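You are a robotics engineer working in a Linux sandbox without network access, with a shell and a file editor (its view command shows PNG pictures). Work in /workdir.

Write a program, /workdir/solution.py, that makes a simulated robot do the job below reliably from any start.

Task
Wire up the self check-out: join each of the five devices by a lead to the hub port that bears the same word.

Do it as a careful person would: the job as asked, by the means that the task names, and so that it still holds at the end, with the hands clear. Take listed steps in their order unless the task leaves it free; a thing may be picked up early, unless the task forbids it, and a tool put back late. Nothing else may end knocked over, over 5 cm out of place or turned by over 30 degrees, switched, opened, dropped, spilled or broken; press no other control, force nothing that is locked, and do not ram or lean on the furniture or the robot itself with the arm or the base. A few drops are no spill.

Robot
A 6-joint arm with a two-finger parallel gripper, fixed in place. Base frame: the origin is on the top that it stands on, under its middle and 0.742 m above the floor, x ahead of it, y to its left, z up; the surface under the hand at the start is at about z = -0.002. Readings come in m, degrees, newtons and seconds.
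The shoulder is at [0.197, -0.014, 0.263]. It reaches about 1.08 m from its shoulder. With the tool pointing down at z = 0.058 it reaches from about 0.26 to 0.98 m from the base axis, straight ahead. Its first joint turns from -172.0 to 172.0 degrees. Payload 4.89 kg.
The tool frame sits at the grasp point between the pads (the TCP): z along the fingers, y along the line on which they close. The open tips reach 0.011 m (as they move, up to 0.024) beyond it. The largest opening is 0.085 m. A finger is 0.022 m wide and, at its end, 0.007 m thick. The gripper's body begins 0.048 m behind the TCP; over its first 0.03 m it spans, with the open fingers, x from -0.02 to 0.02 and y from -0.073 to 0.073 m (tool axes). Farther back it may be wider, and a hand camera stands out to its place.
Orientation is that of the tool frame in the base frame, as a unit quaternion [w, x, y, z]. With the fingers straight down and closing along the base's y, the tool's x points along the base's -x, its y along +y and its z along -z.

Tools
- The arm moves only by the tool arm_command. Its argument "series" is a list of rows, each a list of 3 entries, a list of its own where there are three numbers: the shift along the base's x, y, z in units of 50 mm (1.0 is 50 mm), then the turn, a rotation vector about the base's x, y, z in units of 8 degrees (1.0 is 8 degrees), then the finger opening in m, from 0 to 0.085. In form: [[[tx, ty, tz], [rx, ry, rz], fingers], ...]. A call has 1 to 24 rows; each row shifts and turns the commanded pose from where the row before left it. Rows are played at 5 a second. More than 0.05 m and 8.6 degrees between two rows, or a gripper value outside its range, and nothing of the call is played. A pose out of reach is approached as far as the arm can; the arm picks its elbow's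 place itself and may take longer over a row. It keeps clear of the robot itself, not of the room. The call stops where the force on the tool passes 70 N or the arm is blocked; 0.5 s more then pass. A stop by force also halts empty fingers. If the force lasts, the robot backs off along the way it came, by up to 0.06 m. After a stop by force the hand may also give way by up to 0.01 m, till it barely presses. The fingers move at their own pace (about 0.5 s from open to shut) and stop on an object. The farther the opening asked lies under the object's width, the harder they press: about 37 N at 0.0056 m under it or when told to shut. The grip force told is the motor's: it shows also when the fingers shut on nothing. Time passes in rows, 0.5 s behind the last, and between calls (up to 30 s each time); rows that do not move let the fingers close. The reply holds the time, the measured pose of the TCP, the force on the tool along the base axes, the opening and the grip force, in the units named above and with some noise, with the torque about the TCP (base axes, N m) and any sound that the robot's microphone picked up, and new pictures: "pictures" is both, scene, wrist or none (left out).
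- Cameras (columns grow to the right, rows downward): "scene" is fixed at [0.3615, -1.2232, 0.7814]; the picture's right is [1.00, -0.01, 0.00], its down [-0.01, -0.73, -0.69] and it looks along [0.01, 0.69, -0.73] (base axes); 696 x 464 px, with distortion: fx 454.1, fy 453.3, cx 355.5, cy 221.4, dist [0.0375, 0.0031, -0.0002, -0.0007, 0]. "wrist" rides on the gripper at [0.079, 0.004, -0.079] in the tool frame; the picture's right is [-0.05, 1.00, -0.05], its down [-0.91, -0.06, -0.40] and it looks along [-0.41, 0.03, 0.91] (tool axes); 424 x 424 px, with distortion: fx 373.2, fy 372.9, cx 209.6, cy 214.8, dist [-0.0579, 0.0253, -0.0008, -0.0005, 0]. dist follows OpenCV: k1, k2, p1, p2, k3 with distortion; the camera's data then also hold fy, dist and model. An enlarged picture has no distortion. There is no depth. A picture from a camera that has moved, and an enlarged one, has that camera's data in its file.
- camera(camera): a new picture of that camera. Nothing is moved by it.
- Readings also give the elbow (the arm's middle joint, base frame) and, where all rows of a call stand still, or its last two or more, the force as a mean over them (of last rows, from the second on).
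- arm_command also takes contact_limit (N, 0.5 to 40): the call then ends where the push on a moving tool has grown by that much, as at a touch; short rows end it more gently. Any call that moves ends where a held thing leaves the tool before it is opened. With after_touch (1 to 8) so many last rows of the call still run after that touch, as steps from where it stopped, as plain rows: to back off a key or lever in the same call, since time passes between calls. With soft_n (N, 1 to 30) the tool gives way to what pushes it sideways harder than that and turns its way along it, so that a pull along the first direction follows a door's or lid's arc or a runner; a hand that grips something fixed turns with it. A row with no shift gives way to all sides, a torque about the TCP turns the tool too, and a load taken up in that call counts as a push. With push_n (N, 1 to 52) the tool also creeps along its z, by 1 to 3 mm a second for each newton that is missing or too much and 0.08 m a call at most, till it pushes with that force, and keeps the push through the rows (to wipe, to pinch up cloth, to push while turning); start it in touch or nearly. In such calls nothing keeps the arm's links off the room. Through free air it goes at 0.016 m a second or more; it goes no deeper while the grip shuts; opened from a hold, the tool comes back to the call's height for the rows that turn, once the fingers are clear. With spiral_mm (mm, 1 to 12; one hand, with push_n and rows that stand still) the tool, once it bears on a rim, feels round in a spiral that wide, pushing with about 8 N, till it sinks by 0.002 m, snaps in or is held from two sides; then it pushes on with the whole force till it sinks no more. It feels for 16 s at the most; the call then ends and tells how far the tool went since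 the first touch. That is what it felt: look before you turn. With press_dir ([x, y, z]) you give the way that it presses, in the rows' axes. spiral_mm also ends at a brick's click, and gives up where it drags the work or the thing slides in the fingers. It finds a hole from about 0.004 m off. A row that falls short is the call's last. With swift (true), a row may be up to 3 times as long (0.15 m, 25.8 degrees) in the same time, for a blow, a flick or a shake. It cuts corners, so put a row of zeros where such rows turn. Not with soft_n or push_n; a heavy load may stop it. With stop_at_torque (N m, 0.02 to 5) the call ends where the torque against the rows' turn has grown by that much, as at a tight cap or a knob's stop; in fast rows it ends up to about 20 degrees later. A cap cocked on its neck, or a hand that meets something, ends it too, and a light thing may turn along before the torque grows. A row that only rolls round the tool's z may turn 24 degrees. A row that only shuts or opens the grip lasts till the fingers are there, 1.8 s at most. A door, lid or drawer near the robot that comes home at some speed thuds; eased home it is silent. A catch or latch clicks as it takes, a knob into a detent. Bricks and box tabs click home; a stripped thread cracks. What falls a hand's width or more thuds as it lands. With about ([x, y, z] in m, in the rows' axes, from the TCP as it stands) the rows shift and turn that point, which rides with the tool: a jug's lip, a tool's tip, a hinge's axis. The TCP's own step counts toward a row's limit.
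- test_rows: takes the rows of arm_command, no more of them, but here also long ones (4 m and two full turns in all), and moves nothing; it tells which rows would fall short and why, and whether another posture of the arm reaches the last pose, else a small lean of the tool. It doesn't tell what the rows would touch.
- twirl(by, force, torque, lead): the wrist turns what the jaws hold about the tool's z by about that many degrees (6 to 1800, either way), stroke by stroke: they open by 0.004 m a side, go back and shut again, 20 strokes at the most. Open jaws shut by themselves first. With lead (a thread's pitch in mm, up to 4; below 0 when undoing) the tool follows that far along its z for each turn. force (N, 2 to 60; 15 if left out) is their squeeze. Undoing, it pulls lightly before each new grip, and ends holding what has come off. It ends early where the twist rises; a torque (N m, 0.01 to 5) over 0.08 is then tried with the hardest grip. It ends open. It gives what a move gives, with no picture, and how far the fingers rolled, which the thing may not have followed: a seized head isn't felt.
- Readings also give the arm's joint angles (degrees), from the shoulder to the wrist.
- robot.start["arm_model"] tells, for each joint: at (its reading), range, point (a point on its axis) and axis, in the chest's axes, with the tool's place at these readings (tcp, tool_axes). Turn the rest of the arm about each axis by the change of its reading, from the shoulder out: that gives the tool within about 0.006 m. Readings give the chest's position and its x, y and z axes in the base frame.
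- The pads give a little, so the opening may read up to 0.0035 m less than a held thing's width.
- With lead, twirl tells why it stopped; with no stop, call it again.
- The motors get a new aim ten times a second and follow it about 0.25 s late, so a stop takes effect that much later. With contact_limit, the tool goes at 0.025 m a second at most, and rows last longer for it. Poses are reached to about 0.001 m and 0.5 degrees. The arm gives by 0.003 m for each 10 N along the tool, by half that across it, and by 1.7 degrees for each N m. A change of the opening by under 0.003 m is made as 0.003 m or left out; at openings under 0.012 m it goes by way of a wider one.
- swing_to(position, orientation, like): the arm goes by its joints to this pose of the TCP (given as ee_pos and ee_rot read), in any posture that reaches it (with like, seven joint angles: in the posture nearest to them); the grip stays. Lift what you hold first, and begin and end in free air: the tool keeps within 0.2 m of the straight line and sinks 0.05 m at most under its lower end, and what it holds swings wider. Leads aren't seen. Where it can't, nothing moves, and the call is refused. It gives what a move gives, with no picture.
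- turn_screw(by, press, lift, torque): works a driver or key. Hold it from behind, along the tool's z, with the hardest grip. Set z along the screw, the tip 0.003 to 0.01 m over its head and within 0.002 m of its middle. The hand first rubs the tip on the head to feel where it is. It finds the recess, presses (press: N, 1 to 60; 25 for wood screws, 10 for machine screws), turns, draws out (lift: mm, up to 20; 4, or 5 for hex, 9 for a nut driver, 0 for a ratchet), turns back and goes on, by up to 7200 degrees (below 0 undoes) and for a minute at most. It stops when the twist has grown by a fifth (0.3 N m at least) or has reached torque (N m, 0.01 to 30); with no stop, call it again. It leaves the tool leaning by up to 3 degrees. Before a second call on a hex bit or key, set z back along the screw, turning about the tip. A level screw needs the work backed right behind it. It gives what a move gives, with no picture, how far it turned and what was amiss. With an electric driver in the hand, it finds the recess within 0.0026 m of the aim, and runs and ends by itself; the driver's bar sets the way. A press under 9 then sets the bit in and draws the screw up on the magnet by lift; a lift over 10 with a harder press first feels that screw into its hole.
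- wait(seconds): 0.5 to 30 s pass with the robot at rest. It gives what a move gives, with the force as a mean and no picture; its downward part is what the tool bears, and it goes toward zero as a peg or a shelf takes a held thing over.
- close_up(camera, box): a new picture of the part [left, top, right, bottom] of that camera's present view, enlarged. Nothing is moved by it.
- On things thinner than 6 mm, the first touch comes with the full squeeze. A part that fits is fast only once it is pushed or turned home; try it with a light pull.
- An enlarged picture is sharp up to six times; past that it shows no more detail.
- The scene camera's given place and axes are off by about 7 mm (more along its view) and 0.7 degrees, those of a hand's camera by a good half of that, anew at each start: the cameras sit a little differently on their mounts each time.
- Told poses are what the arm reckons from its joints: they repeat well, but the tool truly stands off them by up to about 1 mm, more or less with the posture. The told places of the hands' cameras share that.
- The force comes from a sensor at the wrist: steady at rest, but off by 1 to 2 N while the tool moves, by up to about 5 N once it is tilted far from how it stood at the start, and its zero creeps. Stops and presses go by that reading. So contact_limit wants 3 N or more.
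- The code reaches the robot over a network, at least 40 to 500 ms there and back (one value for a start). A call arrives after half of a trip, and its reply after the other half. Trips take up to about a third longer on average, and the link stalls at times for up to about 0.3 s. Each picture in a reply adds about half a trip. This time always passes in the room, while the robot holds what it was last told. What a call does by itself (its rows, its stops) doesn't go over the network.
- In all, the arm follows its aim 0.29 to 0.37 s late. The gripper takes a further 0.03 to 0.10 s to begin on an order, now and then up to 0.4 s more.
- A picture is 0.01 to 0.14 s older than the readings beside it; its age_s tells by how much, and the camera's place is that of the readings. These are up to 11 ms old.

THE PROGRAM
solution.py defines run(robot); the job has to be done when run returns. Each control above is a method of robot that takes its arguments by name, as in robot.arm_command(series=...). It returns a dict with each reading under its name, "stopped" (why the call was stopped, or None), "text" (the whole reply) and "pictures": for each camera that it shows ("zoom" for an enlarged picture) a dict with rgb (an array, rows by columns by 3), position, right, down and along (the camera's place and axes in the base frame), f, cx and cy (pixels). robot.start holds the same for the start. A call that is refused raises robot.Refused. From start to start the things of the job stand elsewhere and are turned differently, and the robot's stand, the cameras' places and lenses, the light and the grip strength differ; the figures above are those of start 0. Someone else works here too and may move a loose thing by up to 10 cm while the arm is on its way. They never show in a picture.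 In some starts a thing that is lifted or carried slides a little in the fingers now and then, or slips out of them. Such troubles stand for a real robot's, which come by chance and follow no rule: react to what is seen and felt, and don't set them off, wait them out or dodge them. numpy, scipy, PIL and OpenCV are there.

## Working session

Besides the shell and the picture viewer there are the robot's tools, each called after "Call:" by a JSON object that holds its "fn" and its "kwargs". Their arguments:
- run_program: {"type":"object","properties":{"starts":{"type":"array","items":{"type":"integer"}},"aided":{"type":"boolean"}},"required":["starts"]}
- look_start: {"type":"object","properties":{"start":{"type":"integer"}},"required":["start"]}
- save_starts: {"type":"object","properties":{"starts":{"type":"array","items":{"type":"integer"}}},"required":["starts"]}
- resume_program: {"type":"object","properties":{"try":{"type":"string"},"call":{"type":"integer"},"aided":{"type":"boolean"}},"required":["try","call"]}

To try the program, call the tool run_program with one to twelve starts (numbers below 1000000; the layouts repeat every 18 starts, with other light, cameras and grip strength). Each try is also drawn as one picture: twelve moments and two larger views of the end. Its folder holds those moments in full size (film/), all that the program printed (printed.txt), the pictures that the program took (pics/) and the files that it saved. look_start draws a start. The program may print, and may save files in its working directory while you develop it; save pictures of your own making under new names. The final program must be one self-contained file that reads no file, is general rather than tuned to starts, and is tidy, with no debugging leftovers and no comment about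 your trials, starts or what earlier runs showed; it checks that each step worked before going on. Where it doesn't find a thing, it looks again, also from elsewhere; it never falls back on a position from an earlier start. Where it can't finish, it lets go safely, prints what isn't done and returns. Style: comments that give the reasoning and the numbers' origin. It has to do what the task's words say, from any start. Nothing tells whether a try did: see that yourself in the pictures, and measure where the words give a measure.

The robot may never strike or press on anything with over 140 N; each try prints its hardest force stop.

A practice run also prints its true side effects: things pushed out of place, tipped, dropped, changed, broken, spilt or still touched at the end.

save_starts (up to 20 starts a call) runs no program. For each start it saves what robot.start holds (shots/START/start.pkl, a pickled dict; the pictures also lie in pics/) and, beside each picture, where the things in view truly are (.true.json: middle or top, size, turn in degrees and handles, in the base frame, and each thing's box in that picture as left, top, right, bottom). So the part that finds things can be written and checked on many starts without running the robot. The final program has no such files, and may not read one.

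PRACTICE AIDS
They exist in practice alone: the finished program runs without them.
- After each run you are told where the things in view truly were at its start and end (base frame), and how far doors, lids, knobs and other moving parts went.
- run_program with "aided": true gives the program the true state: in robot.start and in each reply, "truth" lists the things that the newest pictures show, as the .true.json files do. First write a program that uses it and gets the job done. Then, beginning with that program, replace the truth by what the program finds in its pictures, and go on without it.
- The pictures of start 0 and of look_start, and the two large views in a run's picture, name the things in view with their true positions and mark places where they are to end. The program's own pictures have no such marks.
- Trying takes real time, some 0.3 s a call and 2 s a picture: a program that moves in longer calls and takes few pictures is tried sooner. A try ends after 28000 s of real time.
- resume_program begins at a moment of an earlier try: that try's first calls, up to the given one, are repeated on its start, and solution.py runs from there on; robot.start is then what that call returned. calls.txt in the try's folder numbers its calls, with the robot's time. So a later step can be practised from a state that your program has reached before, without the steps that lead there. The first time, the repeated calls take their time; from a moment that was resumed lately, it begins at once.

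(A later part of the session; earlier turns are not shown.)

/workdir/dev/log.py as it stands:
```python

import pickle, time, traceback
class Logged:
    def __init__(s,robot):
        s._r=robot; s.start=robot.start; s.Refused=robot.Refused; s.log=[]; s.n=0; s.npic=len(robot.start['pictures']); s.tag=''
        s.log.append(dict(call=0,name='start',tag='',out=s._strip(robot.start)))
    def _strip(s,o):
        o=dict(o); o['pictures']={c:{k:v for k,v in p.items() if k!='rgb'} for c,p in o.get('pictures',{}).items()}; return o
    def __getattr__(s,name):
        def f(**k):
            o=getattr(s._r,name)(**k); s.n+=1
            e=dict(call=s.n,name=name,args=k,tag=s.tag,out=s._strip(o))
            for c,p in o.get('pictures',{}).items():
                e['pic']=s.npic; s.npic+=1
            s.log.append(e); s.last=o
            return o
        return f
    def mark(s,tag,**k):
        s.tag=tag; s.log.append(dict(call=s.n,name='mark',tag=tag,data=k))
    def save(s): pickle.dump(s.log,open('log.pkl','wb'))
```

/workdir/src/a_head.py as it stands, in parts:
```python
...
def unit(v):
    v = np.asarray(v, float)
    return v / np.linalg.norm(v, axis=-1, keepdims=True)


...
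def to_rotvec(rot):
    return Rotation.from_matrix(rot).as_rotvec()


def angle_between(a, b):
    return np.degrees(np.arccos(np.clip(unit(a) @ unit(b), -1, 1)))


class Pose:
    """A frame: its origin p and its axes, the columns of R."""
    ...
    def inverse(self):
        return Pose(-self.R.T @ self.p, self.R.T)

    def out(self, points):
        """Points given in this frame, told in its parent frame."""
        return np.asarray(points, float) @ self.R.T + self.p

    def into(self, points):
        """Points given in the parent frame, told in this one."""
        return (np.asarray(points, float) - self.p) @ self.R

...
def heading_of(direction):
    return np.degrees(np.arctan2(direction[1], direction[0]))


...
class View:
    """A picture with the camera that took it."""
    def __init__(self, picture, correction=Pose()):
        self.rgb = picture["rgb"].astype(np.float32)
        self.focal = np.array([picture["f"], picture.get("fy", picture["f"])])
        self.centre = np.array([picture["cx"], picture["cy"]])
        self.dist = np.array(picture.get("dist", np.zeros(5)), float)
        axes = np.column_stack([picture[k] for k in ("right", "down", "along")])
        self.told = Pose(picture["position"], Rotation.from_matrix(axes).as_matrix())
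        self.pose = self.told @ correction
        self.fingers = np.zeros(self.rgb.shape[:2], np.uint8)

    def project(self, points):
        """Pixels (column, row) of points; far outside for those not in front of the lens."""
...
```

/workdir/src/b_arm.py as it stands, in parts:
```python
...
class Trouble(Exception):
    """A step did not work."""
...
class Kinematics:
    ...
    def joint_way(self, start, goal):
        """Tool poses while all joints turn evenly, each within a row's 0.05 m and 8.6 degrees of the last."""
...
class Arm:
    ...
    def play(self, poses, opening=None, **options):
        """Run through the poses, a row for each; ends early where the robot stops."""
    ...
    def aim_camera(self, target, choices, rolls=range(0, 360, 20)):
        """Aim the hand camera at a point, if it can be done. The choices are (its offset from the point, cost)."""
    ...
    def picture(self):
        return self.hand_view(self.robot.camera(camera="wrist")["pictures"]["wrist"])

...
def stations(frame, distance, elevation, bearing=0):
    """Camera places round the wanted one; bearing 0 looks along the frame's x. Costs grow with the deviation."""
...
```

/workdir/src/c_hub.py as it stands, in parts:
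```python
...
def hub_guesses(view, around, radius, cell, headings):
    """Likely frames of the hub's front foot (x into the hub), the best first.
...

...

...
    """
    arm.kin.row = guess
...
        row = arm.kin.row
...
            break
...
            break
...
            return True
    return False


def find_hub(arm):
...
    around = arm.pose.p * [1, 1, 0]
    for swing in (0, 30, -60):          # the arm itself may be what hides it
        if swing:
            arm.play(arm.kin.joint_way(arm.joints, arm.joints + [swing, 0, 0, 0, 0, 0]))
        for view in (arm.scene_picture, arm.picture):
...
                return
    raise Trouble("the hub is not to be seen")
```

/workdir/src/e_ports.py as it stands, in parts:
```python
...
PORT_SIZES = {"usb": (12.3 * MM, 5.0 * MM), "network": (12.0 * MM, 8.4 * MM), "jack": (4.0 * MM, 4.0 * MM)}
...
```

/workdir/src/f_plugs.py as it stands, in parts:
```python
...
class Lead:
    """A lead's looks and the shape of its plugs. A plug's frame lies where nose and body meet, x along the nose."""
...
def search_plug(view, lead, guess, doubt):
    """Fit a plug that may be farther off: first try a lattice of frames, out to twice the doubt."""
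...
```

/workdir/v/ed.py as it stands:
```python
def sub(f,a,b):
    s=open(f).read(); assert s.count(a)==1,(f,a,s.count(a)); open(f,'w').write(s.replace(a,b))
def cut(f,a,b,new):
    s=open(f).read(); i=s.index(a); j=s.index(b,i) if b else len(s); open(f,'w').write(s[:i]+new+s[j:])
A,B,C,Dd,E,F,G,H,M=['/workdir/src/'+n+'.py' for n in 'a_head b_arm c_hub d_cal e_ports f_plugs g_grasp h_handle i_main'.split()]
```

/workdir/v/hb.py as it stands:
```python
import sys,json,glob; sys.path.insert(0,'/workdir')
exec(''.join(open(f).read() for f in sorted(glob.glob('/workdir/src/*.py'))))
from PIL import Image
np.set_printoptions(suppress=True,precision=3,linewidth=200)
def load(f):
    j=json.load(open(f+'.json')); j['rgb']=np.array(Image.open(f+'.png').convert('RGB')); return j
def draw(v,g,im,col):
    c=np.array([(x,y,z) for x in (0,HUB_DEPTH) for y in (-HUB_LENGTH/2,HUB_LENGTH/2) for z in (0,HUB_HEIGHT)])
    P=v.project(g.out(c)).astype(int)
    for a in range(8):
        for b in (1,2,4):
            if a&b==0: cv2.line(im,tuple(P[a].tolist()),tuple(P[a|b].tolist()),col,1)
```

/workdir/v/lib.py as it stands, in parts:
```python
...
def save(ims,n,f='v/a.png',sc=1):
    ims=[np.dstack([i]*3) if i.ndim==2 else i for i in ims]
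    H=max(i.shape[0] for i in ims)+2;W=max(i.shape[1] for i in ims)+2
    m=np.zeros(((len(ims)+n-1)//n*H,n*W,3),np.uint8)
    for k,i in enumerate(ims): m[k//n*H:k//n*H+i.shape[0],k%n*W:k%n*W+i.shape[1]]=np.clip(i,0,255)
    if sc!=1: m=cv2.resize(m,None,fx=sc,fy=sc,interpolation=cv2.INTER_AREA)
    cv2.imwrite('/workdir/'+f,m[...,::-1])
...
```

View /workdir/v/a.png

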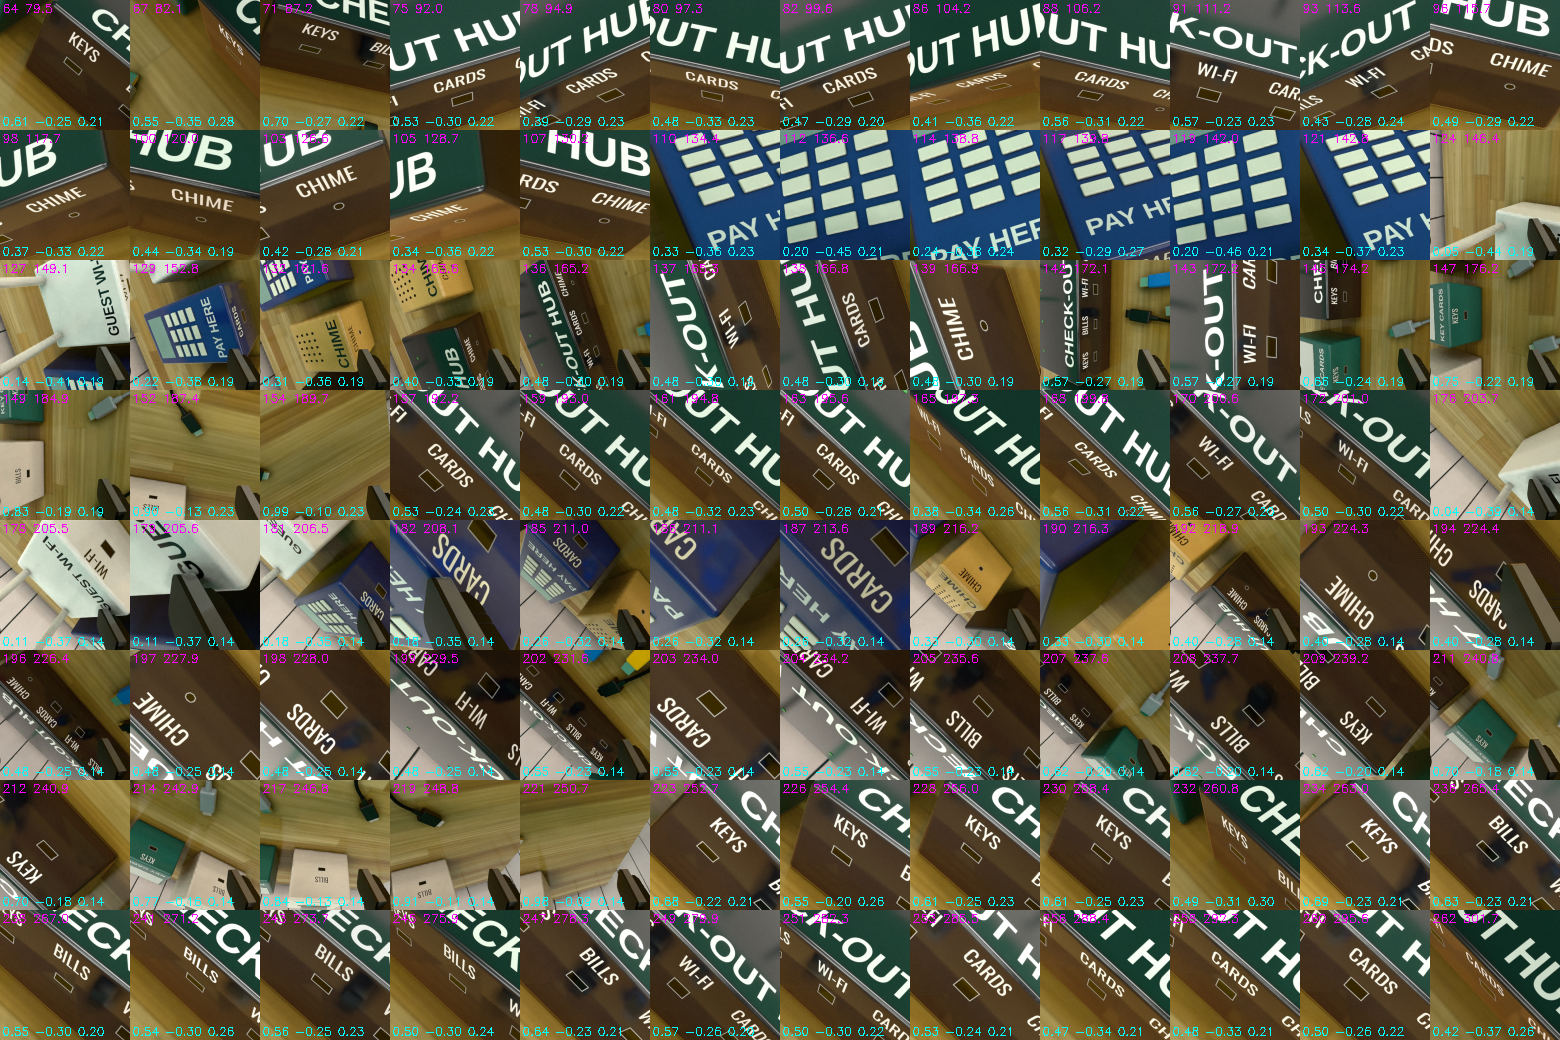

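```bash
cd /workdir && export OMP_NUM_THREADS=1 && cat > /tmp/e4.py <<'EOF'
exec(open('v/ed.py').read())
cut(C,'def find_hub(arm):',None,'''def confirm_hub(arm, guess):
    """Look at a supposed hub from high over it, and follow what is seen till two looks agree. Gives whether they did.

    The hand's room is reckoned from this frame: 2 degrees make the 20 mm that it has to spare at the row's ends.
    """
    arm.kin.row = guess
    for look, bearing in enumerate((0, 30, -30, 0)):
        row = arm.kin.row
        if not arm.aim_camera(row.out([0, 0, 0.03]), stations(row, 0.42, 70, bearing)):
            break
        found = hub_guesses(arm.picture(), row.p, 0.25, 0.003, heading_of(row.R[:, 0]) + np.arange(-60, 61))
        if not found:
            break
        arm.kin.row = found[0]
        if look and np.linalg.norm(found[0].p - row.p) < 0.02 and angle_between(found[0].R[:, 0], row.R[:, 0]) < 2.5:
            return True
    return False


def find_hub(arm):
    """Find the hub in the scene camera's picture, else in the hand camera's, and confirm it from above."""
    around = arm.pose.p * [1, 1, 0]
    for swing in (0, 30, -60):          # the arm itself may be what hides it
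        if swing:
            arm.play(arm.kin.joint_way(arm.joints, arm.joints + [swing, 0, 0, 0, 0, 0]))
        for view in (arm.scene_picture, arm.picture):
            if any(confirm_hub(arm, guess) for guess in hub_guesses(view(), around, 0.6, 0.005, np.arange(0, 360, 4))):
                return
    raise Trouble("the hub is not to be seen")
''')
EOF
python3 /tmp/e4.py; ls shots | tr '\n' ' '; ls shots/1 shots/1/pics; ls runs | wc -l; head -c 600 shots/1/pics/000_scene.true.json
```

```text
0 1 10 11 12 13 14 15 16 17 18 2 27 3 36 4 45 5 6 63 7 8 9 shots/1:
pics
start.pkl

shots/1/pics:
000_scene.json
000_scene.png
000_scene.true.json
000_wrist.json
000_wrist.png
000_wrist.true.json
90
{"time_s": 0.0, "things": [{"name": "grey lead", "centre": [0.216, -0.36, -0.007], "corners": [[0.25, -0.426, -0.004], [0.266, -0.315, -0.004], [0.211, -0.312, -0.007], [0.199, -0.403, -0.007]], "top_z": -0.004, "box": [287, 205, 340, 244]}, {"name": "grey plug", "centre": [0.272, -0.43, -0.004], "size": [0.017, 0.011, 0.048], "yaw": -100.0, "tilt": 90, "foot_top_z": [-0.009, 0.001], "box": [339, 220, 358, 234]}, {"name": "grey plug", "centre": [0.286, -0.325, -0.004], "size": [0.017, 0.011, 0.048], "yaw": -117.0, "tilt": 90, "foot_top_z": [-0.009, 0.001], "box": [304, 196, 326, 207]}, {"name"
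```

```bash
cd /workdir && export OMP_NUM_THREADS=1 OPENBLAS_NUM_THREADS=1 && cat >> v/hb.py <<'EOF'
import pickle,os
if os.path.exists('/workdir/v/rows.pkl'): ROWS=pickle.load(open('/workdir/v/rows.pkl','rb'))
else:
    ROWS={}
    for f in sorted(glob.glob('/workdir/runs/*/log.pkl'))[::-1]:
        k=int(f.split('start')[1].split('/')[0].split('_')[0])%18
        if k in ROWS: continue
        for e in pickle.load(open(f,'rb')):
            if e['name']=='mark' and e['tag']=='state': S=e['data']['state']; ROWS[k]=(S['hp'],S['hR'],S['ports']); break
    pickle.dump(ROWS,open('/workdir/v/rows.pkl','wb'))
def true_row(n):
    hp,hR,P=ROWS[n%18]; return Pose([*P[4][1][:2],0],hR)
def err(n,g):
    D=true_row(n).inverse()@g; return [round(D.p[0]*1000),round(D.p[1]*1000),round(heading_of(D.R[:,0]),1)]
EOF
cat > /tmp/t.py <<'EOF'
exec(open('/workdir/v/hb.py').read())
import time
print(sorted(ROWS))
seen=set(); part=int(sys.argv[1])
for d in sorted(glob.glob('runs/0*'))[::-1]:
    n=int(d.split('start')[1].split('_')[0])
    if n in seen or n%2!=part or not os.path.exists(d+'/pics/002_scene.json'): continue
    ws=sorted(glob.glob(d+'/pics/00[3-9]_wrist.json'))
    if not ws: continue
    seen.add(n)
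    s=View(load(d+'/pics/002_scene')); w0=View(load(d+'/pics/000_wrist')); w=View(load(ws[0][:-5]))
    ar=(w0.pose.p+0.078*unit(w0.pose.R[:,2]*[1,1,0]))*[1,1,0]
    G=hub_guesses(s,ar,0.6,0.005,np.arange(0,360,4))
    t=time.time()
    H=hub_guesses(w,G[0].p,0.25,0.003,heading_of(G[0].R[:,0])+np.arange(-60,61)) if G else []
    print(n,n%18,*[err(n,g) for g in G[:1]],len(G),'|',*[err(n,g) for g in H[:1]],'%.1fs'%(time.time()-t))
EOF
python3 -c "exec(open('/workdir/v/hb.py').read())"; (python3 /tmp/t.py 0 > /tmp/o0 & python3 /tmp/t.py 1 > /tmp/o1; wait); cat /tmp/o0 /tmp/o1 | sed 's/np.float64//g; s/[(),]//g' | sort -k2n
```

```text
0 0 [-4 2 -0.2] 3 | [-8 -1 -1.2] 0.9s
108 0 [-78 -48 -0.2] 2 | [-5 -3 -0.2] 0.9s
18 0 [-3 -12 -0.2] 3 | [-1 -1 -0.2] 1.0s
54 0 [-41 -17 -0.2] 3 | [-8 -1 -0.2] 0.9s
1 1 [-15 12 0.8] 3 | [-12 2 -0.2] 0.9s
109 1 [-36 -14 0.8] 3 | [-12 -2 0.8] 0.9s
19 1 [-2 21 0.8] 3 | [-12 0 -0.2] 1.0s
[0 1 2 3 4 5 6 7 8 9 10 11 12 13 14 15 16 17]
[0 1 2 3 4 5 6 7 8 9 10 11 12 13 14 15 16 17]
110 2 [5 6 0.1] 3 | [-10 10 0.1] 1.0s
2 2 [-3 10 0.1] 3 | [-11 2 0.1] 1.0s
20 2 [-41 36 0.1] 3 | [-13 7 -0.9] 0.9s
111 3 [7 -24 3.2] 3 | [-12 -2 0.2] 1.0s
21 3 [-17 9 -0.8] 3 | [-7 -2 -1.8] 0.9s
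3 3 [8 -5 -0.8] 3 | [-7 -3 0.2] 1.0s
39 3 [-12 -3 -0.8] 3 | [-4 4 0.2] 1.0s
112 4 [1 13 -0.2] 3 | [-14 -3 -0.2] 1.0s
22 4 [-4 16 3.8] 3 | [-15 -5 -0.2] 0.9s
4 4 [-15 0 -0.2] 3 | [-14 -1 -0.2] 0.9s
40 4 [11 -13 -0.2] 3 | [-5 -4 -0.2] 1.0s
23 5 [-9 -7 0.6] 3 | [-9 4 -1.4] 1.0s
41 5 [-12 20 0.6] 3 | [-10 4 -0.4] 1.0s
5 5 [-9 2 0.6] 3 | [-8 4 -0.4] 0.9s
114 6 [-5 6 0.5] 3 | [-5 -4 0.5] 1.0s
24 6 [-18 3 0.5] 3 | [-11 4 -0.5] 0.9s
6 6 [-10 -11 0.5] 3 | [-9 3 -0.5] 1.0s
115 7 [20 -9 2.5] 3 | [0 0 -0.5] 1.0s
25 7 [-28 29 2.5] 3 | [1 -16 0.5] 1.0s
7 7 [-66 43 -1.5] 3 | [-2 -4 1.5] 0.9s
116 8 [-9 -8 -0.1] 3 | [-6 0 -1.1] 1.0s
26 8 [-19 9 -0.1] 3 | [-17 11 0.9] 0.9s
44 8 [-11 14 -0.1] 3 | [-10 3 0.9] 1.0s
8 8 [-31 0 -0.1] 3 | [-4 0 0.9] 1.0s
27 9 [22 14 -1.0] 3 | [-12 -1 1.0] 1.0s
81 9 [-4 -2 -1.0] 3 | [-13 3 1.0] 0.9s
9 9 [-18 16 -1.0] 3 | [-13 3 -0.0] 1.0s
10 10 [-21 6 1.7] 3 | [-8 2 0.7] 1.0s
28 10 [-13 10 1.7] 3 | [-12 3 0.7] 1.0s
46 10 [11 -1 1.7] 3 | [-12 -2 -0.3] 0.9s
11 11 [-8 -2 -1.4] 3 | [0 0 -0.4] 1.0s
29 11 [-47 -40 -1.4] 2 | [-5 3 0.6] 1.0s
47 11 [-11 4 -1.4] 3 | [-10 -1 0.6] 1.0s
12 12 [-11 9 1.0] 3 | [-6 4 -1.0] 1.0s
30 12 [-50 -64 1.0] 2 | [0 4 -1.0] 1.0s
48 12 [-12 -18 1.0] 3 | [-6 2 -1.0] 1.0s
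121 13 [-48 27 -1.5] 3 | [-14 7 -1.5] 1.0s
13 13 [-24 31 -1.5] 3 | [-16 1 -2.5] 1.0s
31 13 [-9 14 2.5] 3 | [-9 1 -0.5] 1.0s
122 14 [-2 -1 0.5] 3 | [-6 4 -1.5] 1.0s
14 14 [-18 2 0.5] 3 | [-8 -3 0.5] 1.0s
32 14 [9 -9 0.5] 3 | [0 3 0.5] 0.9s
50 14 [7 10 0.5] 3 | [-1 -2 0.5] 1.0s
123 15 [-44 -19 2.4] 2 | [-11 5 -1.6] 0.9s
15 15 [-14 0 2.4] 3 | [-2 3 -0.6] 1.0s
33 15 [-25 94 -1.6] 1 | [-7 11 -0.6] 1.0s
51 15 [-76 -31 -1.6] 3 | [-10 3 -2.6] 1.0s
124 16 [-72 92 -2.3] 2 | [1 7 -0.3] 0.9s
16 16 [-1 -7 1.7] 3 | [-2 1 -0.3] 1.0s
34 16 [-14 -4 1.7] 3 | [-1 -3 0.7] 1.0s
17 17 [-43 23 -0.2] 3 | [-14 5 -0.2] 1.0s
35 17 [4 -8 -0.2] 3 | [-10 2 -0.2] 1.0s
```

```bash
cd /workdir && export OMP_NUM_THREADS=1 && cat > /tmp/t.py <<'EOF'
exec(open('/workdir/v/hb.py').read())
import collections,re
C=collections.Counter()
for f in glob.glob('runs/02*/log.pkl')+glob.glob('runs/01*/log.pkl'):
    for e in pickle.load(open(f,'rb')):
        s=e.get('out',{}).get('stopped')
        if s: C[re.sub(r'[-\d.]+','#',s)[:170]]+=1
for k,v in C.items(): print(v,k)
d='runs/024_start111/pics/'
R=true_row(111)
fs=sorted(glob.glob(d+'*.json'),key=lambda f:int(f.split('/')[-1].split('_')[0]))
L={int(l.split()[0]):l.split() for l in open('runs/024_start111/calls.txt')}
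P={int(f.split('/')[-1].split('_')[0]):f for f in fs}
s=''; ims=[]
for n in range(120,330):
    if n in P:
        j=load(P[n][:-5]); s+=' %d%s'%(n,L[n][3][1])
        if L[n][3]=='camera' or j['position'][2]<0.17:
            im=cv2.resize(j['rgb'],(200,200),interpolation=cv2.INTER_AREA); cv2.putText(im,'%d %s'%(n,L[n][1]),(2,12),0,0.45,(255,0,255),1); ims.append(im)
    else: s+='.'
print(s,len(ims))
ims=(ims+[ims[0]*0]*24)[:24]
Image.fromarray(np.vstack([np.hstack(ims[k:k+8]) for k in range(0,24,8)])).save('v/a.png')
EOF
python3 /tmp/t.py
```

```text
47 stopped in row #: the force on the tool changed by as much as was asked; the commanded pose now lies on the row's line, as far along as the tool got
1 stopped in row #: the force on the tool passed its limit at # N (the readings are from after the stop); the commanded pose is now the measured one
 120r.. 123l. 125l. 127l. 129l.. 132l. 134l. 136r.. 139r. 141r. 143r. 145r.. 148r. 150r. 152r 153a.. 156l 157l. 159l 160r. 162l.. 165l....... 173l. 175a.. 178r 179a 180l 181r 182r 183l 184r.. 187r 188r 189r 190r 191r.. 194a 195l 196r 197r.. 200r 201r.. 204r 205l 206r. 208r 209r... 213r........... 225r 226r... 230r....... 238r....................... 262r.......................................... 305l 306r 307a 308l 309l 310r 311a.. 314l 315l. 317a 318l 319l. 321r 322a 323l. 325l 326l.. 329l 12
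```

View /workdir/v/a.png

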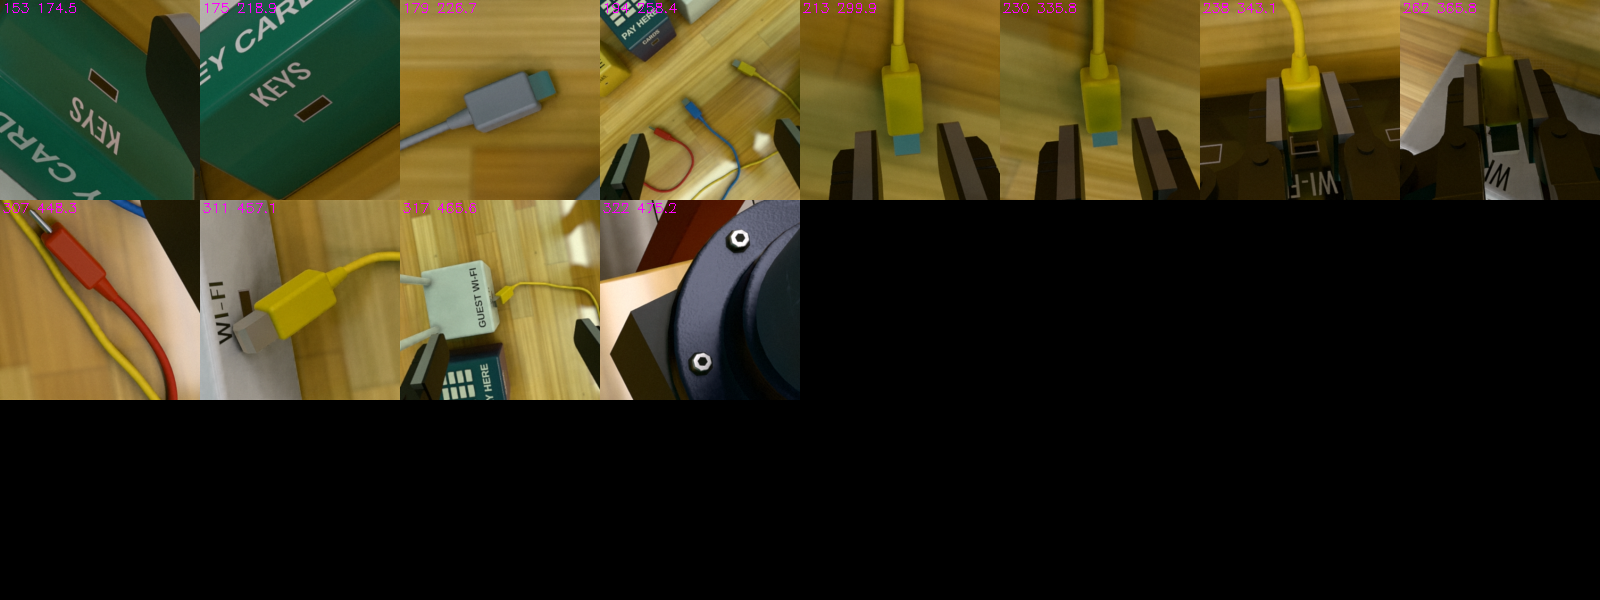

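```bash
cd /workdir && export OMP_NUM_THREADS=1 && cat > /tmp/t.py <<'EOF'
exec(open('/workdir/v/hb.py').read())
d='runs/024_start111/pics/'
R=true_row(111)
fs=sorted(glob.glob(d+'*.json'),key=lambda f:int(f.split('/')[-1].split('_')[0]))[2:]
L=[l.split() for l in open('runs/024_start111/calls.txt')]
print([' '.join(l) for l in L if len(l)>4][:10])
cs=[l for l in L if l[3] in('camera','close_up')]; print(len(cs),len(fs))
off=0
for l,f in zip(cs,fs):
    n=int(f.split('/')[-1].split('_')[0])
    if int(l[0])-n!=off: off=int(l[0])-n; print('offset',off,'from',l[0],end='; ')
print()
t=0
print(' '.join('%s%s:%.0f'%(b[0],b[3][:2],float(b[1])-float(a[1])) for a,b in zip(L[175:270],L[176:])))
EOF
python3 /tmp/t.py
```

```text
[]
303 303
offset -1 from 6; offset -2 from 13; offset -3 from 17; offset -4 from 23; offset -5 from 30; offset -6 from 39; offset -7 from 50; offset -8 from 57; offset -9 from 60; offset -10 from 63; offset -11 from 68; offset -12 from 76; offset -13 from 78; offset -14 from 83; offset -15 from 87; offset -16 from 93; offset -17 from 99; offset -18 from 105; offset -19 from 113; offset -20 from 119; offset -21 from 127; offset -22 from 134; offset -23 from 142; offset -24 from 149; offset -25 from 153; offset -26 from 161; offset -27 from 167; offset -28 from 172; offset -29 from 175; offset -30 from 183; offset -31 from 194; offset -32 from 198; offset -33 from 205; offset -35 from 227; offset -37 from 268; offset -38 from 276; offset -39 from 290; offset -40 from 303; offset -41 from 317; offset -42 from 331; offset -43 from 343; offset -44 from 357; offset -45 from 384; offset -46 from 399; offset -47 from 422; offset -48 from 439; offset -50 from 508; offset -51 from 565; offset -52 from 615; offset -53 from 644; offset -54 from 692; offset -55 from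 724; offset -56 from 761; offset -57 from 806; offset -58 from 842; offset -59 from 890; offset -60 from 929; offset -61 from 966; offset -62 from 1030; 
177cl:1 178ar:4 179ca:0 180cl:3 181ar:9 182ar:1 183cl:0 184ar:1 185ar:1 186ar:2 187ar:1 188ar:5 189ar:3 190ar:1 191ar:1 192ar:1 193ar:2 194ca:0 195cl:4 196ar:4 197ar:1 198cl:0 199ar:1 200ar:1 201ar:2 202ar:1 203ar:18 204ar:2 205cl:0 206ar:1 207ar:1 208ar:1 209ar:1 210ar:1 211ar:1 212ar:1 213ar:1 214ar:1 215ar:1 216ar:1 217ar:1 218ar:1 219ar:1 220ar:2 221ar:1 222ar:1 223ar:1 224ar:2 225ar:18 226ar:2 227cl:0 228ar:1 229ar:1 230ar:1 231ar:1 232ar:1 233ar:1 234ar:1 235ar:1 236ar:1 237ar:1 238ar:1 239ar:1 240ar:1 241ar:1 242ar:1 243ar:1 244ar:1 245ar:1 246ar:1 247ar:1 248ar:1 249ar:1 250ar:1 251ar:1 252ar:1 253ar:1 254ar:1 255ar:1 256ar:1 257ar:1 258ar:1 259ar:1 260ar:1 261ar:1 262ar:1 263ar:1 264ar:1 265ar:1 266ar:1 267ar:3 268ca:0 269cl:2 270cl:1 271cl:1
```

```bash
cd /workdir && (cat runs/024_start111/solution.py dev/log.py; echo "STATE=None"; cat dev/t.py; echo; echo "CALLS=400") > solution.py && python3 -c "import solution"
```

```text
(no output)
```

Call:
{"fn": "run_program", "kwargs": {"starts": [111,123], "aided": true}}

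```text
start 111: the program ran to its end; ended at 610 s after 437 calls; force stops 0; side effects: none; picture: runs/025_start111/film.png
truly, at the start (base frame, m): grey lead middle [0.706, -0.464, -0.006]; grey plug middle [0.629, -0.464, -0.003], turned 121.0 degrees; grey plug middle [0.66, -0.518, -0.003], turned 99.0 degrees; black lead middle [0.715, -0.395, -0.006]; black plug middle [0.549, -0.464, -0.003], turned 150.0 degrees; black plug middle [0.807, -0.545, -0.003], turned 158.0 degrees; yellow lead middle [0.312, -0.27, -0.006]; yellow plug middle [0.495, -0.438, -0.002], turned 160.0 degrees; yellow plug middle [0.097, -0.332, -0.002], turned -172.0 degrees; blue lead middle [0.34, -0.263, -0.004]; blue plug middle [0.452, -0.37, -0.002], turned -172.0 degrees; blue plug middle [0.209, -0.363, -0.002], turned 169.0 degrees; red lead middle [0.316, -0.324, -0.006]; red plug middle [0.364, -0.386, -0.003], turned -179.0 degrees; red plug middle [0.276, -0.382, -0.003], turned -170.0 degrees
truly, at the end (base frame, m): grey lead middle [0.655, -0.478, 0.009]; grey plug middle [0.569, -0.476, -0.003], turned 123.0 degrees; grey plug middle [0.663, -0.579, 0.032], turned 167.0 degrees; black lead middle [0.707, -0.43, 0.001]; black plug middle [0.549, -0.464, -0.003], turned 151.0 degrees; black plug middle [0.8, -0.611, 0.032], turned 167.0 degrees; yellow lead middle [0.273, -0.372, 0.005]; yellow plug middle [0.521, -0.455, -0.002], turned -160.0 degrees; yellow plug middle [0.045, -0.436, 0.032], turned 166.0 degrees; blue lead middle [0.309, -0.399, 0.008]; blue plug middle [0.407, -0.521, 0.032], turned 167.0 degrees; blue plug middle [0.16, -0.464, 0.032], turned 166.0 degrees; red lead middle [0.324, -0.441, 0.024]; red plug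 middle [0.36, -0.51, 0.032], turned 167.0 degrees; red plug middle [0.261, -0.487, 0.032], turned 167.0 degrees
...............................................................................................................................................................................................................................................................................................................................................................................................................................................................................................................................................................................................................................................................................................................................................................................................................................................................................................................................................................................................................................................................................................................................................................................................................................................................................................................................................................................................................................................................................................................................................................................................................................................................................................................................................................................................................................................................................................................................................................................................................................................................................................................................................................................................................................................................................................................................................................................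....................................................................................................................................................................................................................

start 123: the program ran to its end; ended at 573 s after 403 calls; force stops 0; side effects: none; picture: runs/025_start123/film.png
truly, at the start (base frame, m): grey lead middle [0.151, -0.372, -0.002]; grey plug middle [0.164, -0.45, -0.001], turned -124.0 degrees; grey plug middle [0.253, -0.345, -0.001], turned -84.0 degrees; black lead middle [0.176, -0.301, -0.001]; black plug middle [0.351, -0.434, -0.001], turned -95.0 degrees; black plug middle [0.208, -0.137, -0.001], turned -99.0 degrees; yellow lead middle [0.217, -0.696, -0.004]; yellow plug middle [0.326, -0.453, 0.0], turned -90.0 degrees; yellow plug middle [0.374, -0.871, 0.0], turned -86.0 degrees; blue lead middle [0.306, -0.675, -0.004]; blue plug middle [0.401, -0.558, 0.0], turned -88.0 degrees; blue plug middle [0.424, -0.77, 0.0], turned -80.0 degrees; red lead middle [0.298, -0.679, -0.004]; red plug middle [0.354, -0.646, 0.0], turned -112.0 degrees; red plug middle [0.355, -0.703, 0.0], turned -58.0 degrees
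truly, at the end (base frame, m): grey lead middle [0.305, -0.318, 0.027]; grey plug middle [0.38, -0.366, 0.035], turned -81.0 degrees; grey plug middle [0.36, -0.25, 0.034], turned -80.0 degrees; black lead middle [0.231, -0.291, 0.009]; black plug middle [0.351, -0.434, -0.001], turned -95.0 degrees; black plug middle [0.337, -0.112, 0.035], turned -81.0 degrees; yellow lead middle [0.271, -0.695, 0.001]; yellow plug middle [0.326, -0.453, 0.0], turned -95.0 degrees; yellow plug middle [0.467, -0.876, 0.035], turned -80.0 degrees; blue lead middle [0.317, -0.656, 0.007]; blue plug middle [0.406, -0.51, 0.035], turned -80.0 degrees; blue plug middle [0.424, -0.77, 0.0], turned -80.0 degrees; red lead middle [0.298, -0.679, -0.004]; red plug middle [0.354, -0.646, 0.0], turned -112.0 degrees; red plug middle [0.355, -0.703, 0.0], turned -58.0 degrees
...............................................................................................................................................................................................................................................................................................................................................................................................................................................................................................................................................................................................................................................................................................................................................................................................................................................................................................................................................................................................................................................................................................................................................................................................................................................................................................................................................................................................................................................................................................................................................................................................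....................................................................................................................................................................................................................................................................................................................................................................................................................................................................................................................................................................................................................................................................................................................................................................................................................................................................................................................................................................................................
```

```bash
cd /workdir && for n in 111 123; do grep -v '^\.\.\.' runs/025_start$n/printed.txt | head -32 | cut -c1-260; echo; done
```

```text
== [138] 9 yellow (-5, 0, 0, 0) o4 post 1  at [-114.   31.   21.] -> [-100.   71.   25.]
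  took [ 0.4 -0.4  0.3  0.  -0.3 -0.3] w 15.3/15.5 gf 30.4 moved [-0.1  0.5  0.  -0.1]
== [153] 9 yellow (10, 0) o4 post 1  at [-100.   72.   27.] FIX
  took [-0.5  0.2 -0.3 -0.2  0.2  0.2] w 15.3/15.5 gf 31.1 moved [-0.1  0.6 -0.   0.3]
  hand [ 0.  -0.2 -0.   0.  -0.  -0. ] q 0.79 w 15.3 T [ 0.4 -0.3  0.3] y0 t90
  push  -11.1:1 -10.5:4 -9.4:6 -7.3:4 -6.6:7 -6.3:9 -5.7:11 | yz [0.4 0.3]
  hand [ 0.  -0.1 -0.   0.  -0.  -0. ] q 0.85 w 19.2 T [-0.1  0.  -0.2] y0 t91
  push  -11.0:2 -10.1:4 -8.8:6 -6.7:5 -6.0:9 -5.6:10 -5.0:13 -3.2:13 -0.7:9* -0.5:14 | yz [ 0.2 -0.2]
== [214] 1 grey (25, 0) o3 post 1  at [-68. -31. -68.] 
  took [ 0.1  0.1 -0.6  0.3 -0.1  0.4] w 17.1/17.5 gf 31.0 moved [0.  0.1 0.  0. ]
  hand [-0.   0.2  0.   0.   0.   0. ] q 0.66 w 17.1 T [-0.2 -0.7 -0.8] y-1 t90
  push  -8.1:2 -8.0:5 -6.8:6 -6.2:8 -5.3:8 -4.2:11 -2.7:10 -0.9:10* -0.3:12 | yz [0.6 0.2]
== [249] 6 red (25, 0) o3 post 1  at [-121.  -47.   19.] 
  took [ 0.3 -0.5  0.1 -0.2 -0.2  0. ] w 11.7/11.4 gf 30.7 moved [-0.  -0.2  0.  -0.1]
  hand [-0. -0.  0.  0. -0.  0.] q 0.00 w 11.7 T [-0.2  1.3 -0.4] y0 t90
  push  -10.3:2 -8.9:4 -7.8:3 -6.6:4 -5.9:6 -5.4:7 -4.4:11(-2,3) -3.7:12 -1.9:11* -0.3:11 | yz [-0.2  0.7]
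== [287] 7 red (25, 0) o3 post 1  at [-153.  -40.  -97.] 
  took [-0.5  0.1 -2.5  0.1 -0.1  0.2] w 11.7/11.4 gf 30.9 moved [-0.  -0.2  0.  -0.1]
  hand [ 0. -0.  0.  0.  0.  0.] q 0.87 w 11.7 T [-1.7  0.5  0.6] y0 t91
  push  -10.2:2 -9.0:3 -7.7:4 -6.0:3 -5.0:5 -4.0:7 -3.5:8 -2.7:10 -1.0:9 0.6:9* 1.2:11 | yz [ 0.3 -0.4]
== [330] 5 blue (25, 0) o4 post 1  at [-140.   53.   31.] 
  took [-0.2 -0.2 -1.9 -0.  -0.3  0.1] w 15.3/15.5 gf 31.0 moved [-0.1  0.5  0.  -0.2]
  hand [0.  0.3 0.  0.  0.  0. ] q 0.89 w 15.6 T [-0.2  0.4  0. ] y-1 t90
  push  -10.8:2 -10.2:2 -9.0:4 -6.9:4 -6.2:6 -5.8:7 -5.0:9 -4.2:11 -0.9:10* -0.4:10 | yz [0.4 0.1]
== [368] 8 blue (25, 0) o4 post 1  at [-184.  -59.  -62.] 
  took [ 0.3  0.3 -0.6 -0.2  0.3  0.4] w 15.6/15.5 gf 30.9 moved [ 0.  -0.1  0.  -0.2]
  hand [-0. -0.  0.  0. -0. -0.] q 0.75 w 15.6 T [-0.5  0.2 -0.6] y-1 t90
  push  -11.0:1 -9.7:3 -8.9:5(3,1) -7.0:4 -5.9:6 -5.5:7 -4.7:9 -3.6:10 -2.4:11 -0.3:9* -0.1:13 | yz [0.6 0.3]
== [405] 0 black (25, 0) o3 post 1  at [-66. -11.  -9.] 
  took [-0.7  0.6 -0.   0.  -0.1  0.2] w 17.1/17.5 gf 30.5 moved [0.  0.4 0.  0.2]
  hand [ 0.  -0.1  0.   0.   0.   0. ] q 0.94 w 17.1 T [-1.   0.3 -0.2] y0 t90
  push  -7.0:2 -6.0:3 -5.5:6 -4.8:9 -4.8:10 -3.3:10 -3.0:15 -2.7:14 0.3:13* 0.7:16 | yz [0.8 0.2]

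== [183] 9 yellow (25, 0) o3 post 1  at [-92.  19.  -5.] FIX
  took [-0.9 -0.3 -1.   0.2  0.1  0.3] w 15.5/15.7 gf 29.3 moved [-0.1 -0.   0.  -0.1]
  hand [-0.  0.  0. -0.  0. -0.] q 0.66 w 15.5 T [ 0.1  0.7 -1. ] y0 t90
  push  -10.6:2 -8.7:3 -6.8:5 -6.3:6 -5.4:8 | yz [-0.5  0.2]
  hand [ 0.   0.1 -0.   0.   0.   0. ] q 0.55 w 19.4 T [ 0.2 -0.7 -0.3] y0 t90
  push  -12.5:3 -11.1:2 -10.8:5(5,1) -8.9:3 -7.3:4 -6.7:6 -6.0:7 -5.4:9(3,-0) -4.5:11 -2.5:11 -1.7:11* -0.5:13 | yz [0.3 0.4]
== [248] 0 black (-20, 0, 0, -15) o13 post 1  at [-133.   -8.  -19.] -> [-70. -88. -25.]
  took [ 0.5 -0.2 -0.  -0.   0.1  0. ] w 17.6/17.8 gf 29.7 moved [-0.1  0.   0.   0.4]
== [264] 0 black (20, 0) o3 post -1  at [-73. -92. -49.] 
  took [-0.5  0.1  0.3  0.1 -0.3 -0. ] w 17.6/17.8 gf 29.7 moved [-0.1 -0.9 -0.  -0.2]
  hand [ 0.   0.3  0.  -0.   0.  -0. ] q 0.85 w 17.6 T [-0.1 -0.7 -0.1] y0 t90
  push  -8.6:2 -8.1:4(-0,4) -7.3:6 -6.2:9 -5.1:12 -3.2:8 -1.7:9* -1.2:14 | yz [-0.   0.9]
== [299] 2 grey (20, 0) o3 post 1  at [-231.  -59.  -46.] 
  took [-0.1  0.8  0.4  0.1 -0.   0.1] w 17.6/17.8 gf 29.7 moved [-0.   0.1 -0.  -0.1]
  hand [-0.  -0.3 -0.   0.  -0.   0. ] q 0.76 w 17.6 T [-0.3 -1.1 -0.7] y-0 t90
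  push  -8.7:3 -8.5:8 -7.0:9 -7.1:10 -6.6:14 -5.2:15 -5.2:19 -2.4:17 -0.4:13* -0.4:19 | yz [0.4 0.5]
== [335] 1 grey (25, 0) o3 post 1  at [-10. -33.   1.] 
  took [-0.4  0.2  0.  -0.1  0.1 -0.2] w 17.6/17.8 gf 30.0 moved [ 0.1 -0.4 -0.  -0.1]
  hand [ 0.   0.1 -0.  -0.   0.  -0. ] q 0.84 w 17.6 T [-0.  -0.3 -0.2] y-1 t90
  push  -8.6:2 -7.7:8(3,11) -7.1:5(1,4) -5.5:8 -5.1:10 -3.6:9 -2.1:10(0,-3)* -1.0:10 | yz [ 0.1 -1. ]
== [369] 5 blue (25, 0) o3 post 1  at [-13. -48.  -8.] 
  took [ 0.1 -0.4  1.  -0.1 -0.2  0. ] w 15.5/15.7 gf 30.1 moved [-0.1 -0.2  0.  -0. ]
  hand [-0. -0.  0. -0. -0. -0.] q 0.91 w 15.5 T [-0.9  0.5 -0.3] y0 t90
  push  -10.7:1 -9.7:3 -9.5:5 -7.6:4 -6.6:6 -6.3:8 -5.5:11 -4.4:13 -4.3:17 -1.5:13 -0.0:13* -0.1:18 | yz [-0.3  0.5]
Traceback (most recent call last):
  File "solution.py", line 1850, in run
    try: _run(robot)
         ~~~~^^^^^^^
  File "solution.py", line 1756, in run
    wiring.finish()
    ~~~~~~~~~~~~~^^
  File "solution.py", line 1731, in finish
```

```bash
cd /workdir && export OMP_NUM_THREADS=1 && cat > /tmp/t.py <<'EOF'
exec(open('/workdir/v/hb.py').read())
def st(run):
    for e in pickle.load(open('runs/%s/log.pkl'%run,'rb')):
        if e['name']=='mark' and e['tag']=='state': return e['data']['state']
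ims=[]
for n in (111,123):
    S=st('025_start%d'%n); cor=Pose(S['cp'],S['cR']); row=Pose(S['hp'],S['hR'])
    y=row.into([p for _,p in S['ports'][2:7]])[:,1]; lead=Lead('yellow',np.ptp(y)/0.192)
    port=Pose(S['ports'][9][1],row.R)
    for run in ('024','025'):
        c=0
        for f in sorted(glob.glob('runs/%s_start%d/pics/*_zoom.json'%(run,n)),key=lambda f:int(f.split('/')[-1].split('_')[0])):
            j=json.load(open(f))
            if np.linalg.norm(j['position']-port.p)>0.165: continue
            v=View(load(f[:-5]),cor)
            cen=port.into(v.pose.out([0,0,np.linalg.norm(port.out([-0.034,0,0])-v.pose.p)]))
            if np.linalg.norm(cen-[-0.034,0,0])>0.012: continue
            P,q=search_plug(v,lead,port@Pose([-lead.nose-0.006,0,0]),(0.9,1.5,1.5,0.9,3,0.9))
            print(run,n,f.split('/')[-1],(port.into(P.out([lead.nose,0,0]))*1000).round(1),np.degrees(to_rotvec(port.R.T@P.R)).round(1),round(q,2),'cam',(port.into(v.pose.p)*1000).round(1))
            c+=1
            if c>4: continue
            im=(255*(v.rgb/255)**0.6).astype(np.uint8).copy()
            w,h=PORT_SIZES['network']
            cv2.polylines(im,[v.project(port.out([(0,-w/2,-h/2),(0,w/2,-h/2),(0,w/2,h/2),(0,-w/2,h/2)])).astype(np.int32)],True,(255,0,0),1)
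            cv2.putText(im,'%s_%d %s'%(run,n,f.split('/')[-1][:4]),(2,14),0,0.5,(255,0,255),1)
            ims.append(cv2.resize(im,(380,380)))
ims=(ims+[ims[0]*0]*8)[:8]
Image.fromarray(np.vstack([np.hstack(ims[k:k+4]) for k in range(0,8,4)])).save('v/a.png')
EOF
python3 /tmp/t.py
```

```text
Traceback (most recent call last):
  File "/tmp/t.py", line 27, in <module>
    ims=(ims+[ims[0]*0]*8)[:8]
              ~~~^^^
IndexError: list index out of range
```

View /workdir/v/a.png

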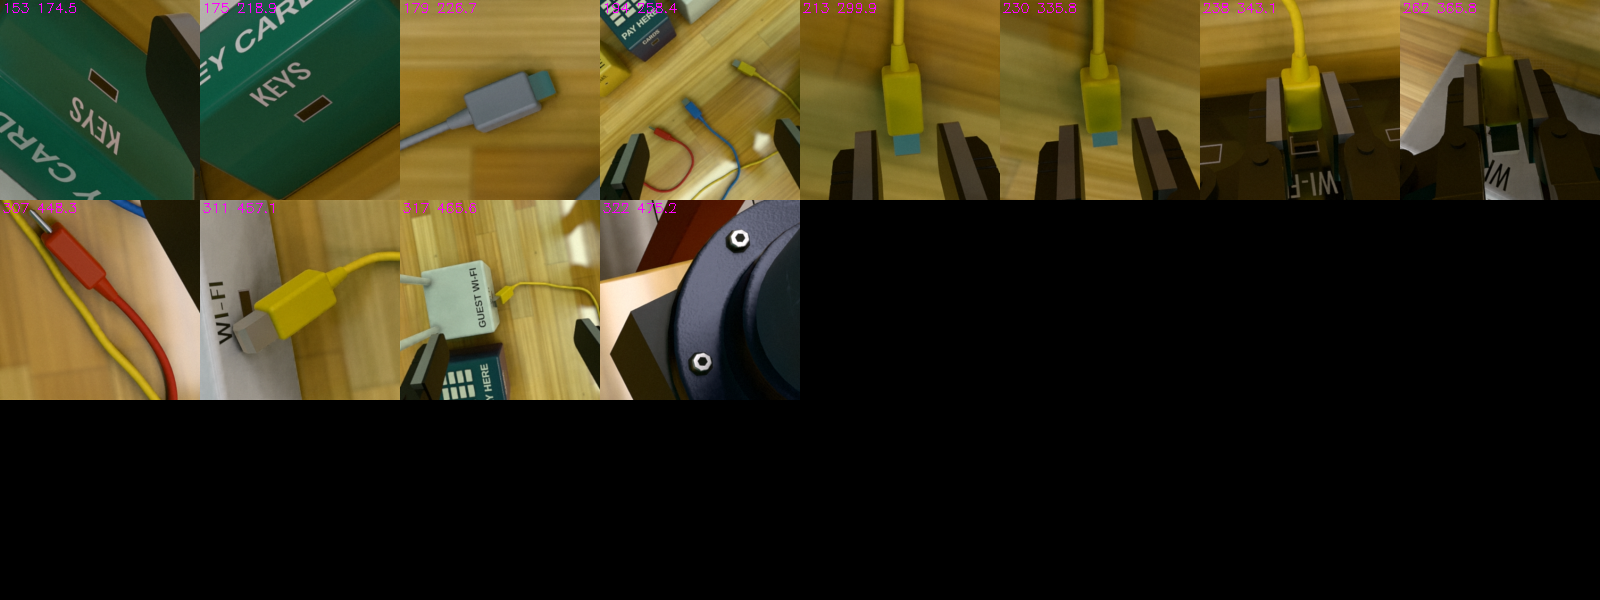

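```bash
cd /workdir && export OMP_NUM_THREADS=1 && python3 - <<'EOF'
s=open('/tmp/t.py').read()
s=s.replace("""            cen=port.into(v.pose.out([0,0,np.linalg.norm(port.out([-0.034,0,0])-v.pose.p)]))
            if np.linalg.norm(cen-[-0.034,0,0])>0.012: continue
""","""            if np.linalg.norm(v.project(port.out([-0.034,0,0]))/v.rgb.shape[0]-0.5)>0.15: continue
""").replace('>0.165','>0.185')
open('/tmp/t.py','w').write(s)
EOF
python3 /tmp/t.py
```

```text
024 111 262_zoom.json [-6.2  0.3  0.3] [-0.  -5.1  0.2] 0.21 cam [-146.7   26.1   55.4]
024 111 558_zoom.json [-6.  -1.3 -0.1] [-0.3 -3.  -0.1] 0.64 cam [-147.8   26.4   54.5]
024 111 574_zoom.json [-5.8 -0.2  1.3] [-0.3 -3.7 -0.5] 0.53 cam [-142.8   26.9   54.3]
024 111 588_zoom.json [-5.7  0.1  1.5] [-0.3 -2.9 -0.5] 0.65 cam [-141.6   27.2   56. ]
024 111 600_zoom.json [-5.8  0.4  4.1] [-0.3 -3.3 -0.2] 0.74 cam [-143.9   27.6   58.9]
024 111 616_zoom.json [-5.9  0.5  1.4] [-0.2 -3.2 -0.4] 0.46 cam [-142.1   26.4   55.4]
024 111 630_zoom.json [-5.8  0.3  0.9] [-0.4 -2.2 -0.6] 0.68 cam [-142.    20.7   58.3]
024 111 643_zoom.json [-6.1  0.8  1.7] [-0.1 -5.7 -0.1] 0.59 cam [-143.4   33.4   52.1]
024 111 652_zoom.json [-5.9  1.3  1.9] [-0.3 -3.9 -0.4] 0.65 cam [-143.5   29.    56.5]
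024 111 667_zoom.json [-5.8 -0.1  2.3] [-0.2 -2.7 -0.3] 0.59 cam [-142.1   25.9   57.8]
024 111 989_zoom.json [-6.   0.1  0.6] [-0.1  1.2 -0.3] 0.71 cam [-146.8   27.    54.9]
025 111 218_zoom.json [-5.8 -0.2 -0.7] [-0.2  0.  -0.1] 0.67 cam [-148.7   26.7   54.3]
024 123 231_zoom.json [-6.1 -0.4  1.8] [-0.1 -5.5 -0.3] 0.4 cam [-145.2   28.9   56.7]
024 123 245_zoom.json [-5.8  1.4  1.9] [-0.1 -2.7 -0.1] 0.58 cam [-141.6   30.7   56.3]
024 123 309_zoom.json [-5.9 -0.4 -1.2] [-0.3 -0.6 -0.2] 0.66 cam [-146.    29.8   56. ]
025 123 251_zoom.json [-5.9 -0.6 -1. ] [-0.2  0.6 -0.2] 0.67 cam [-145.6   28.4   57.3]
```

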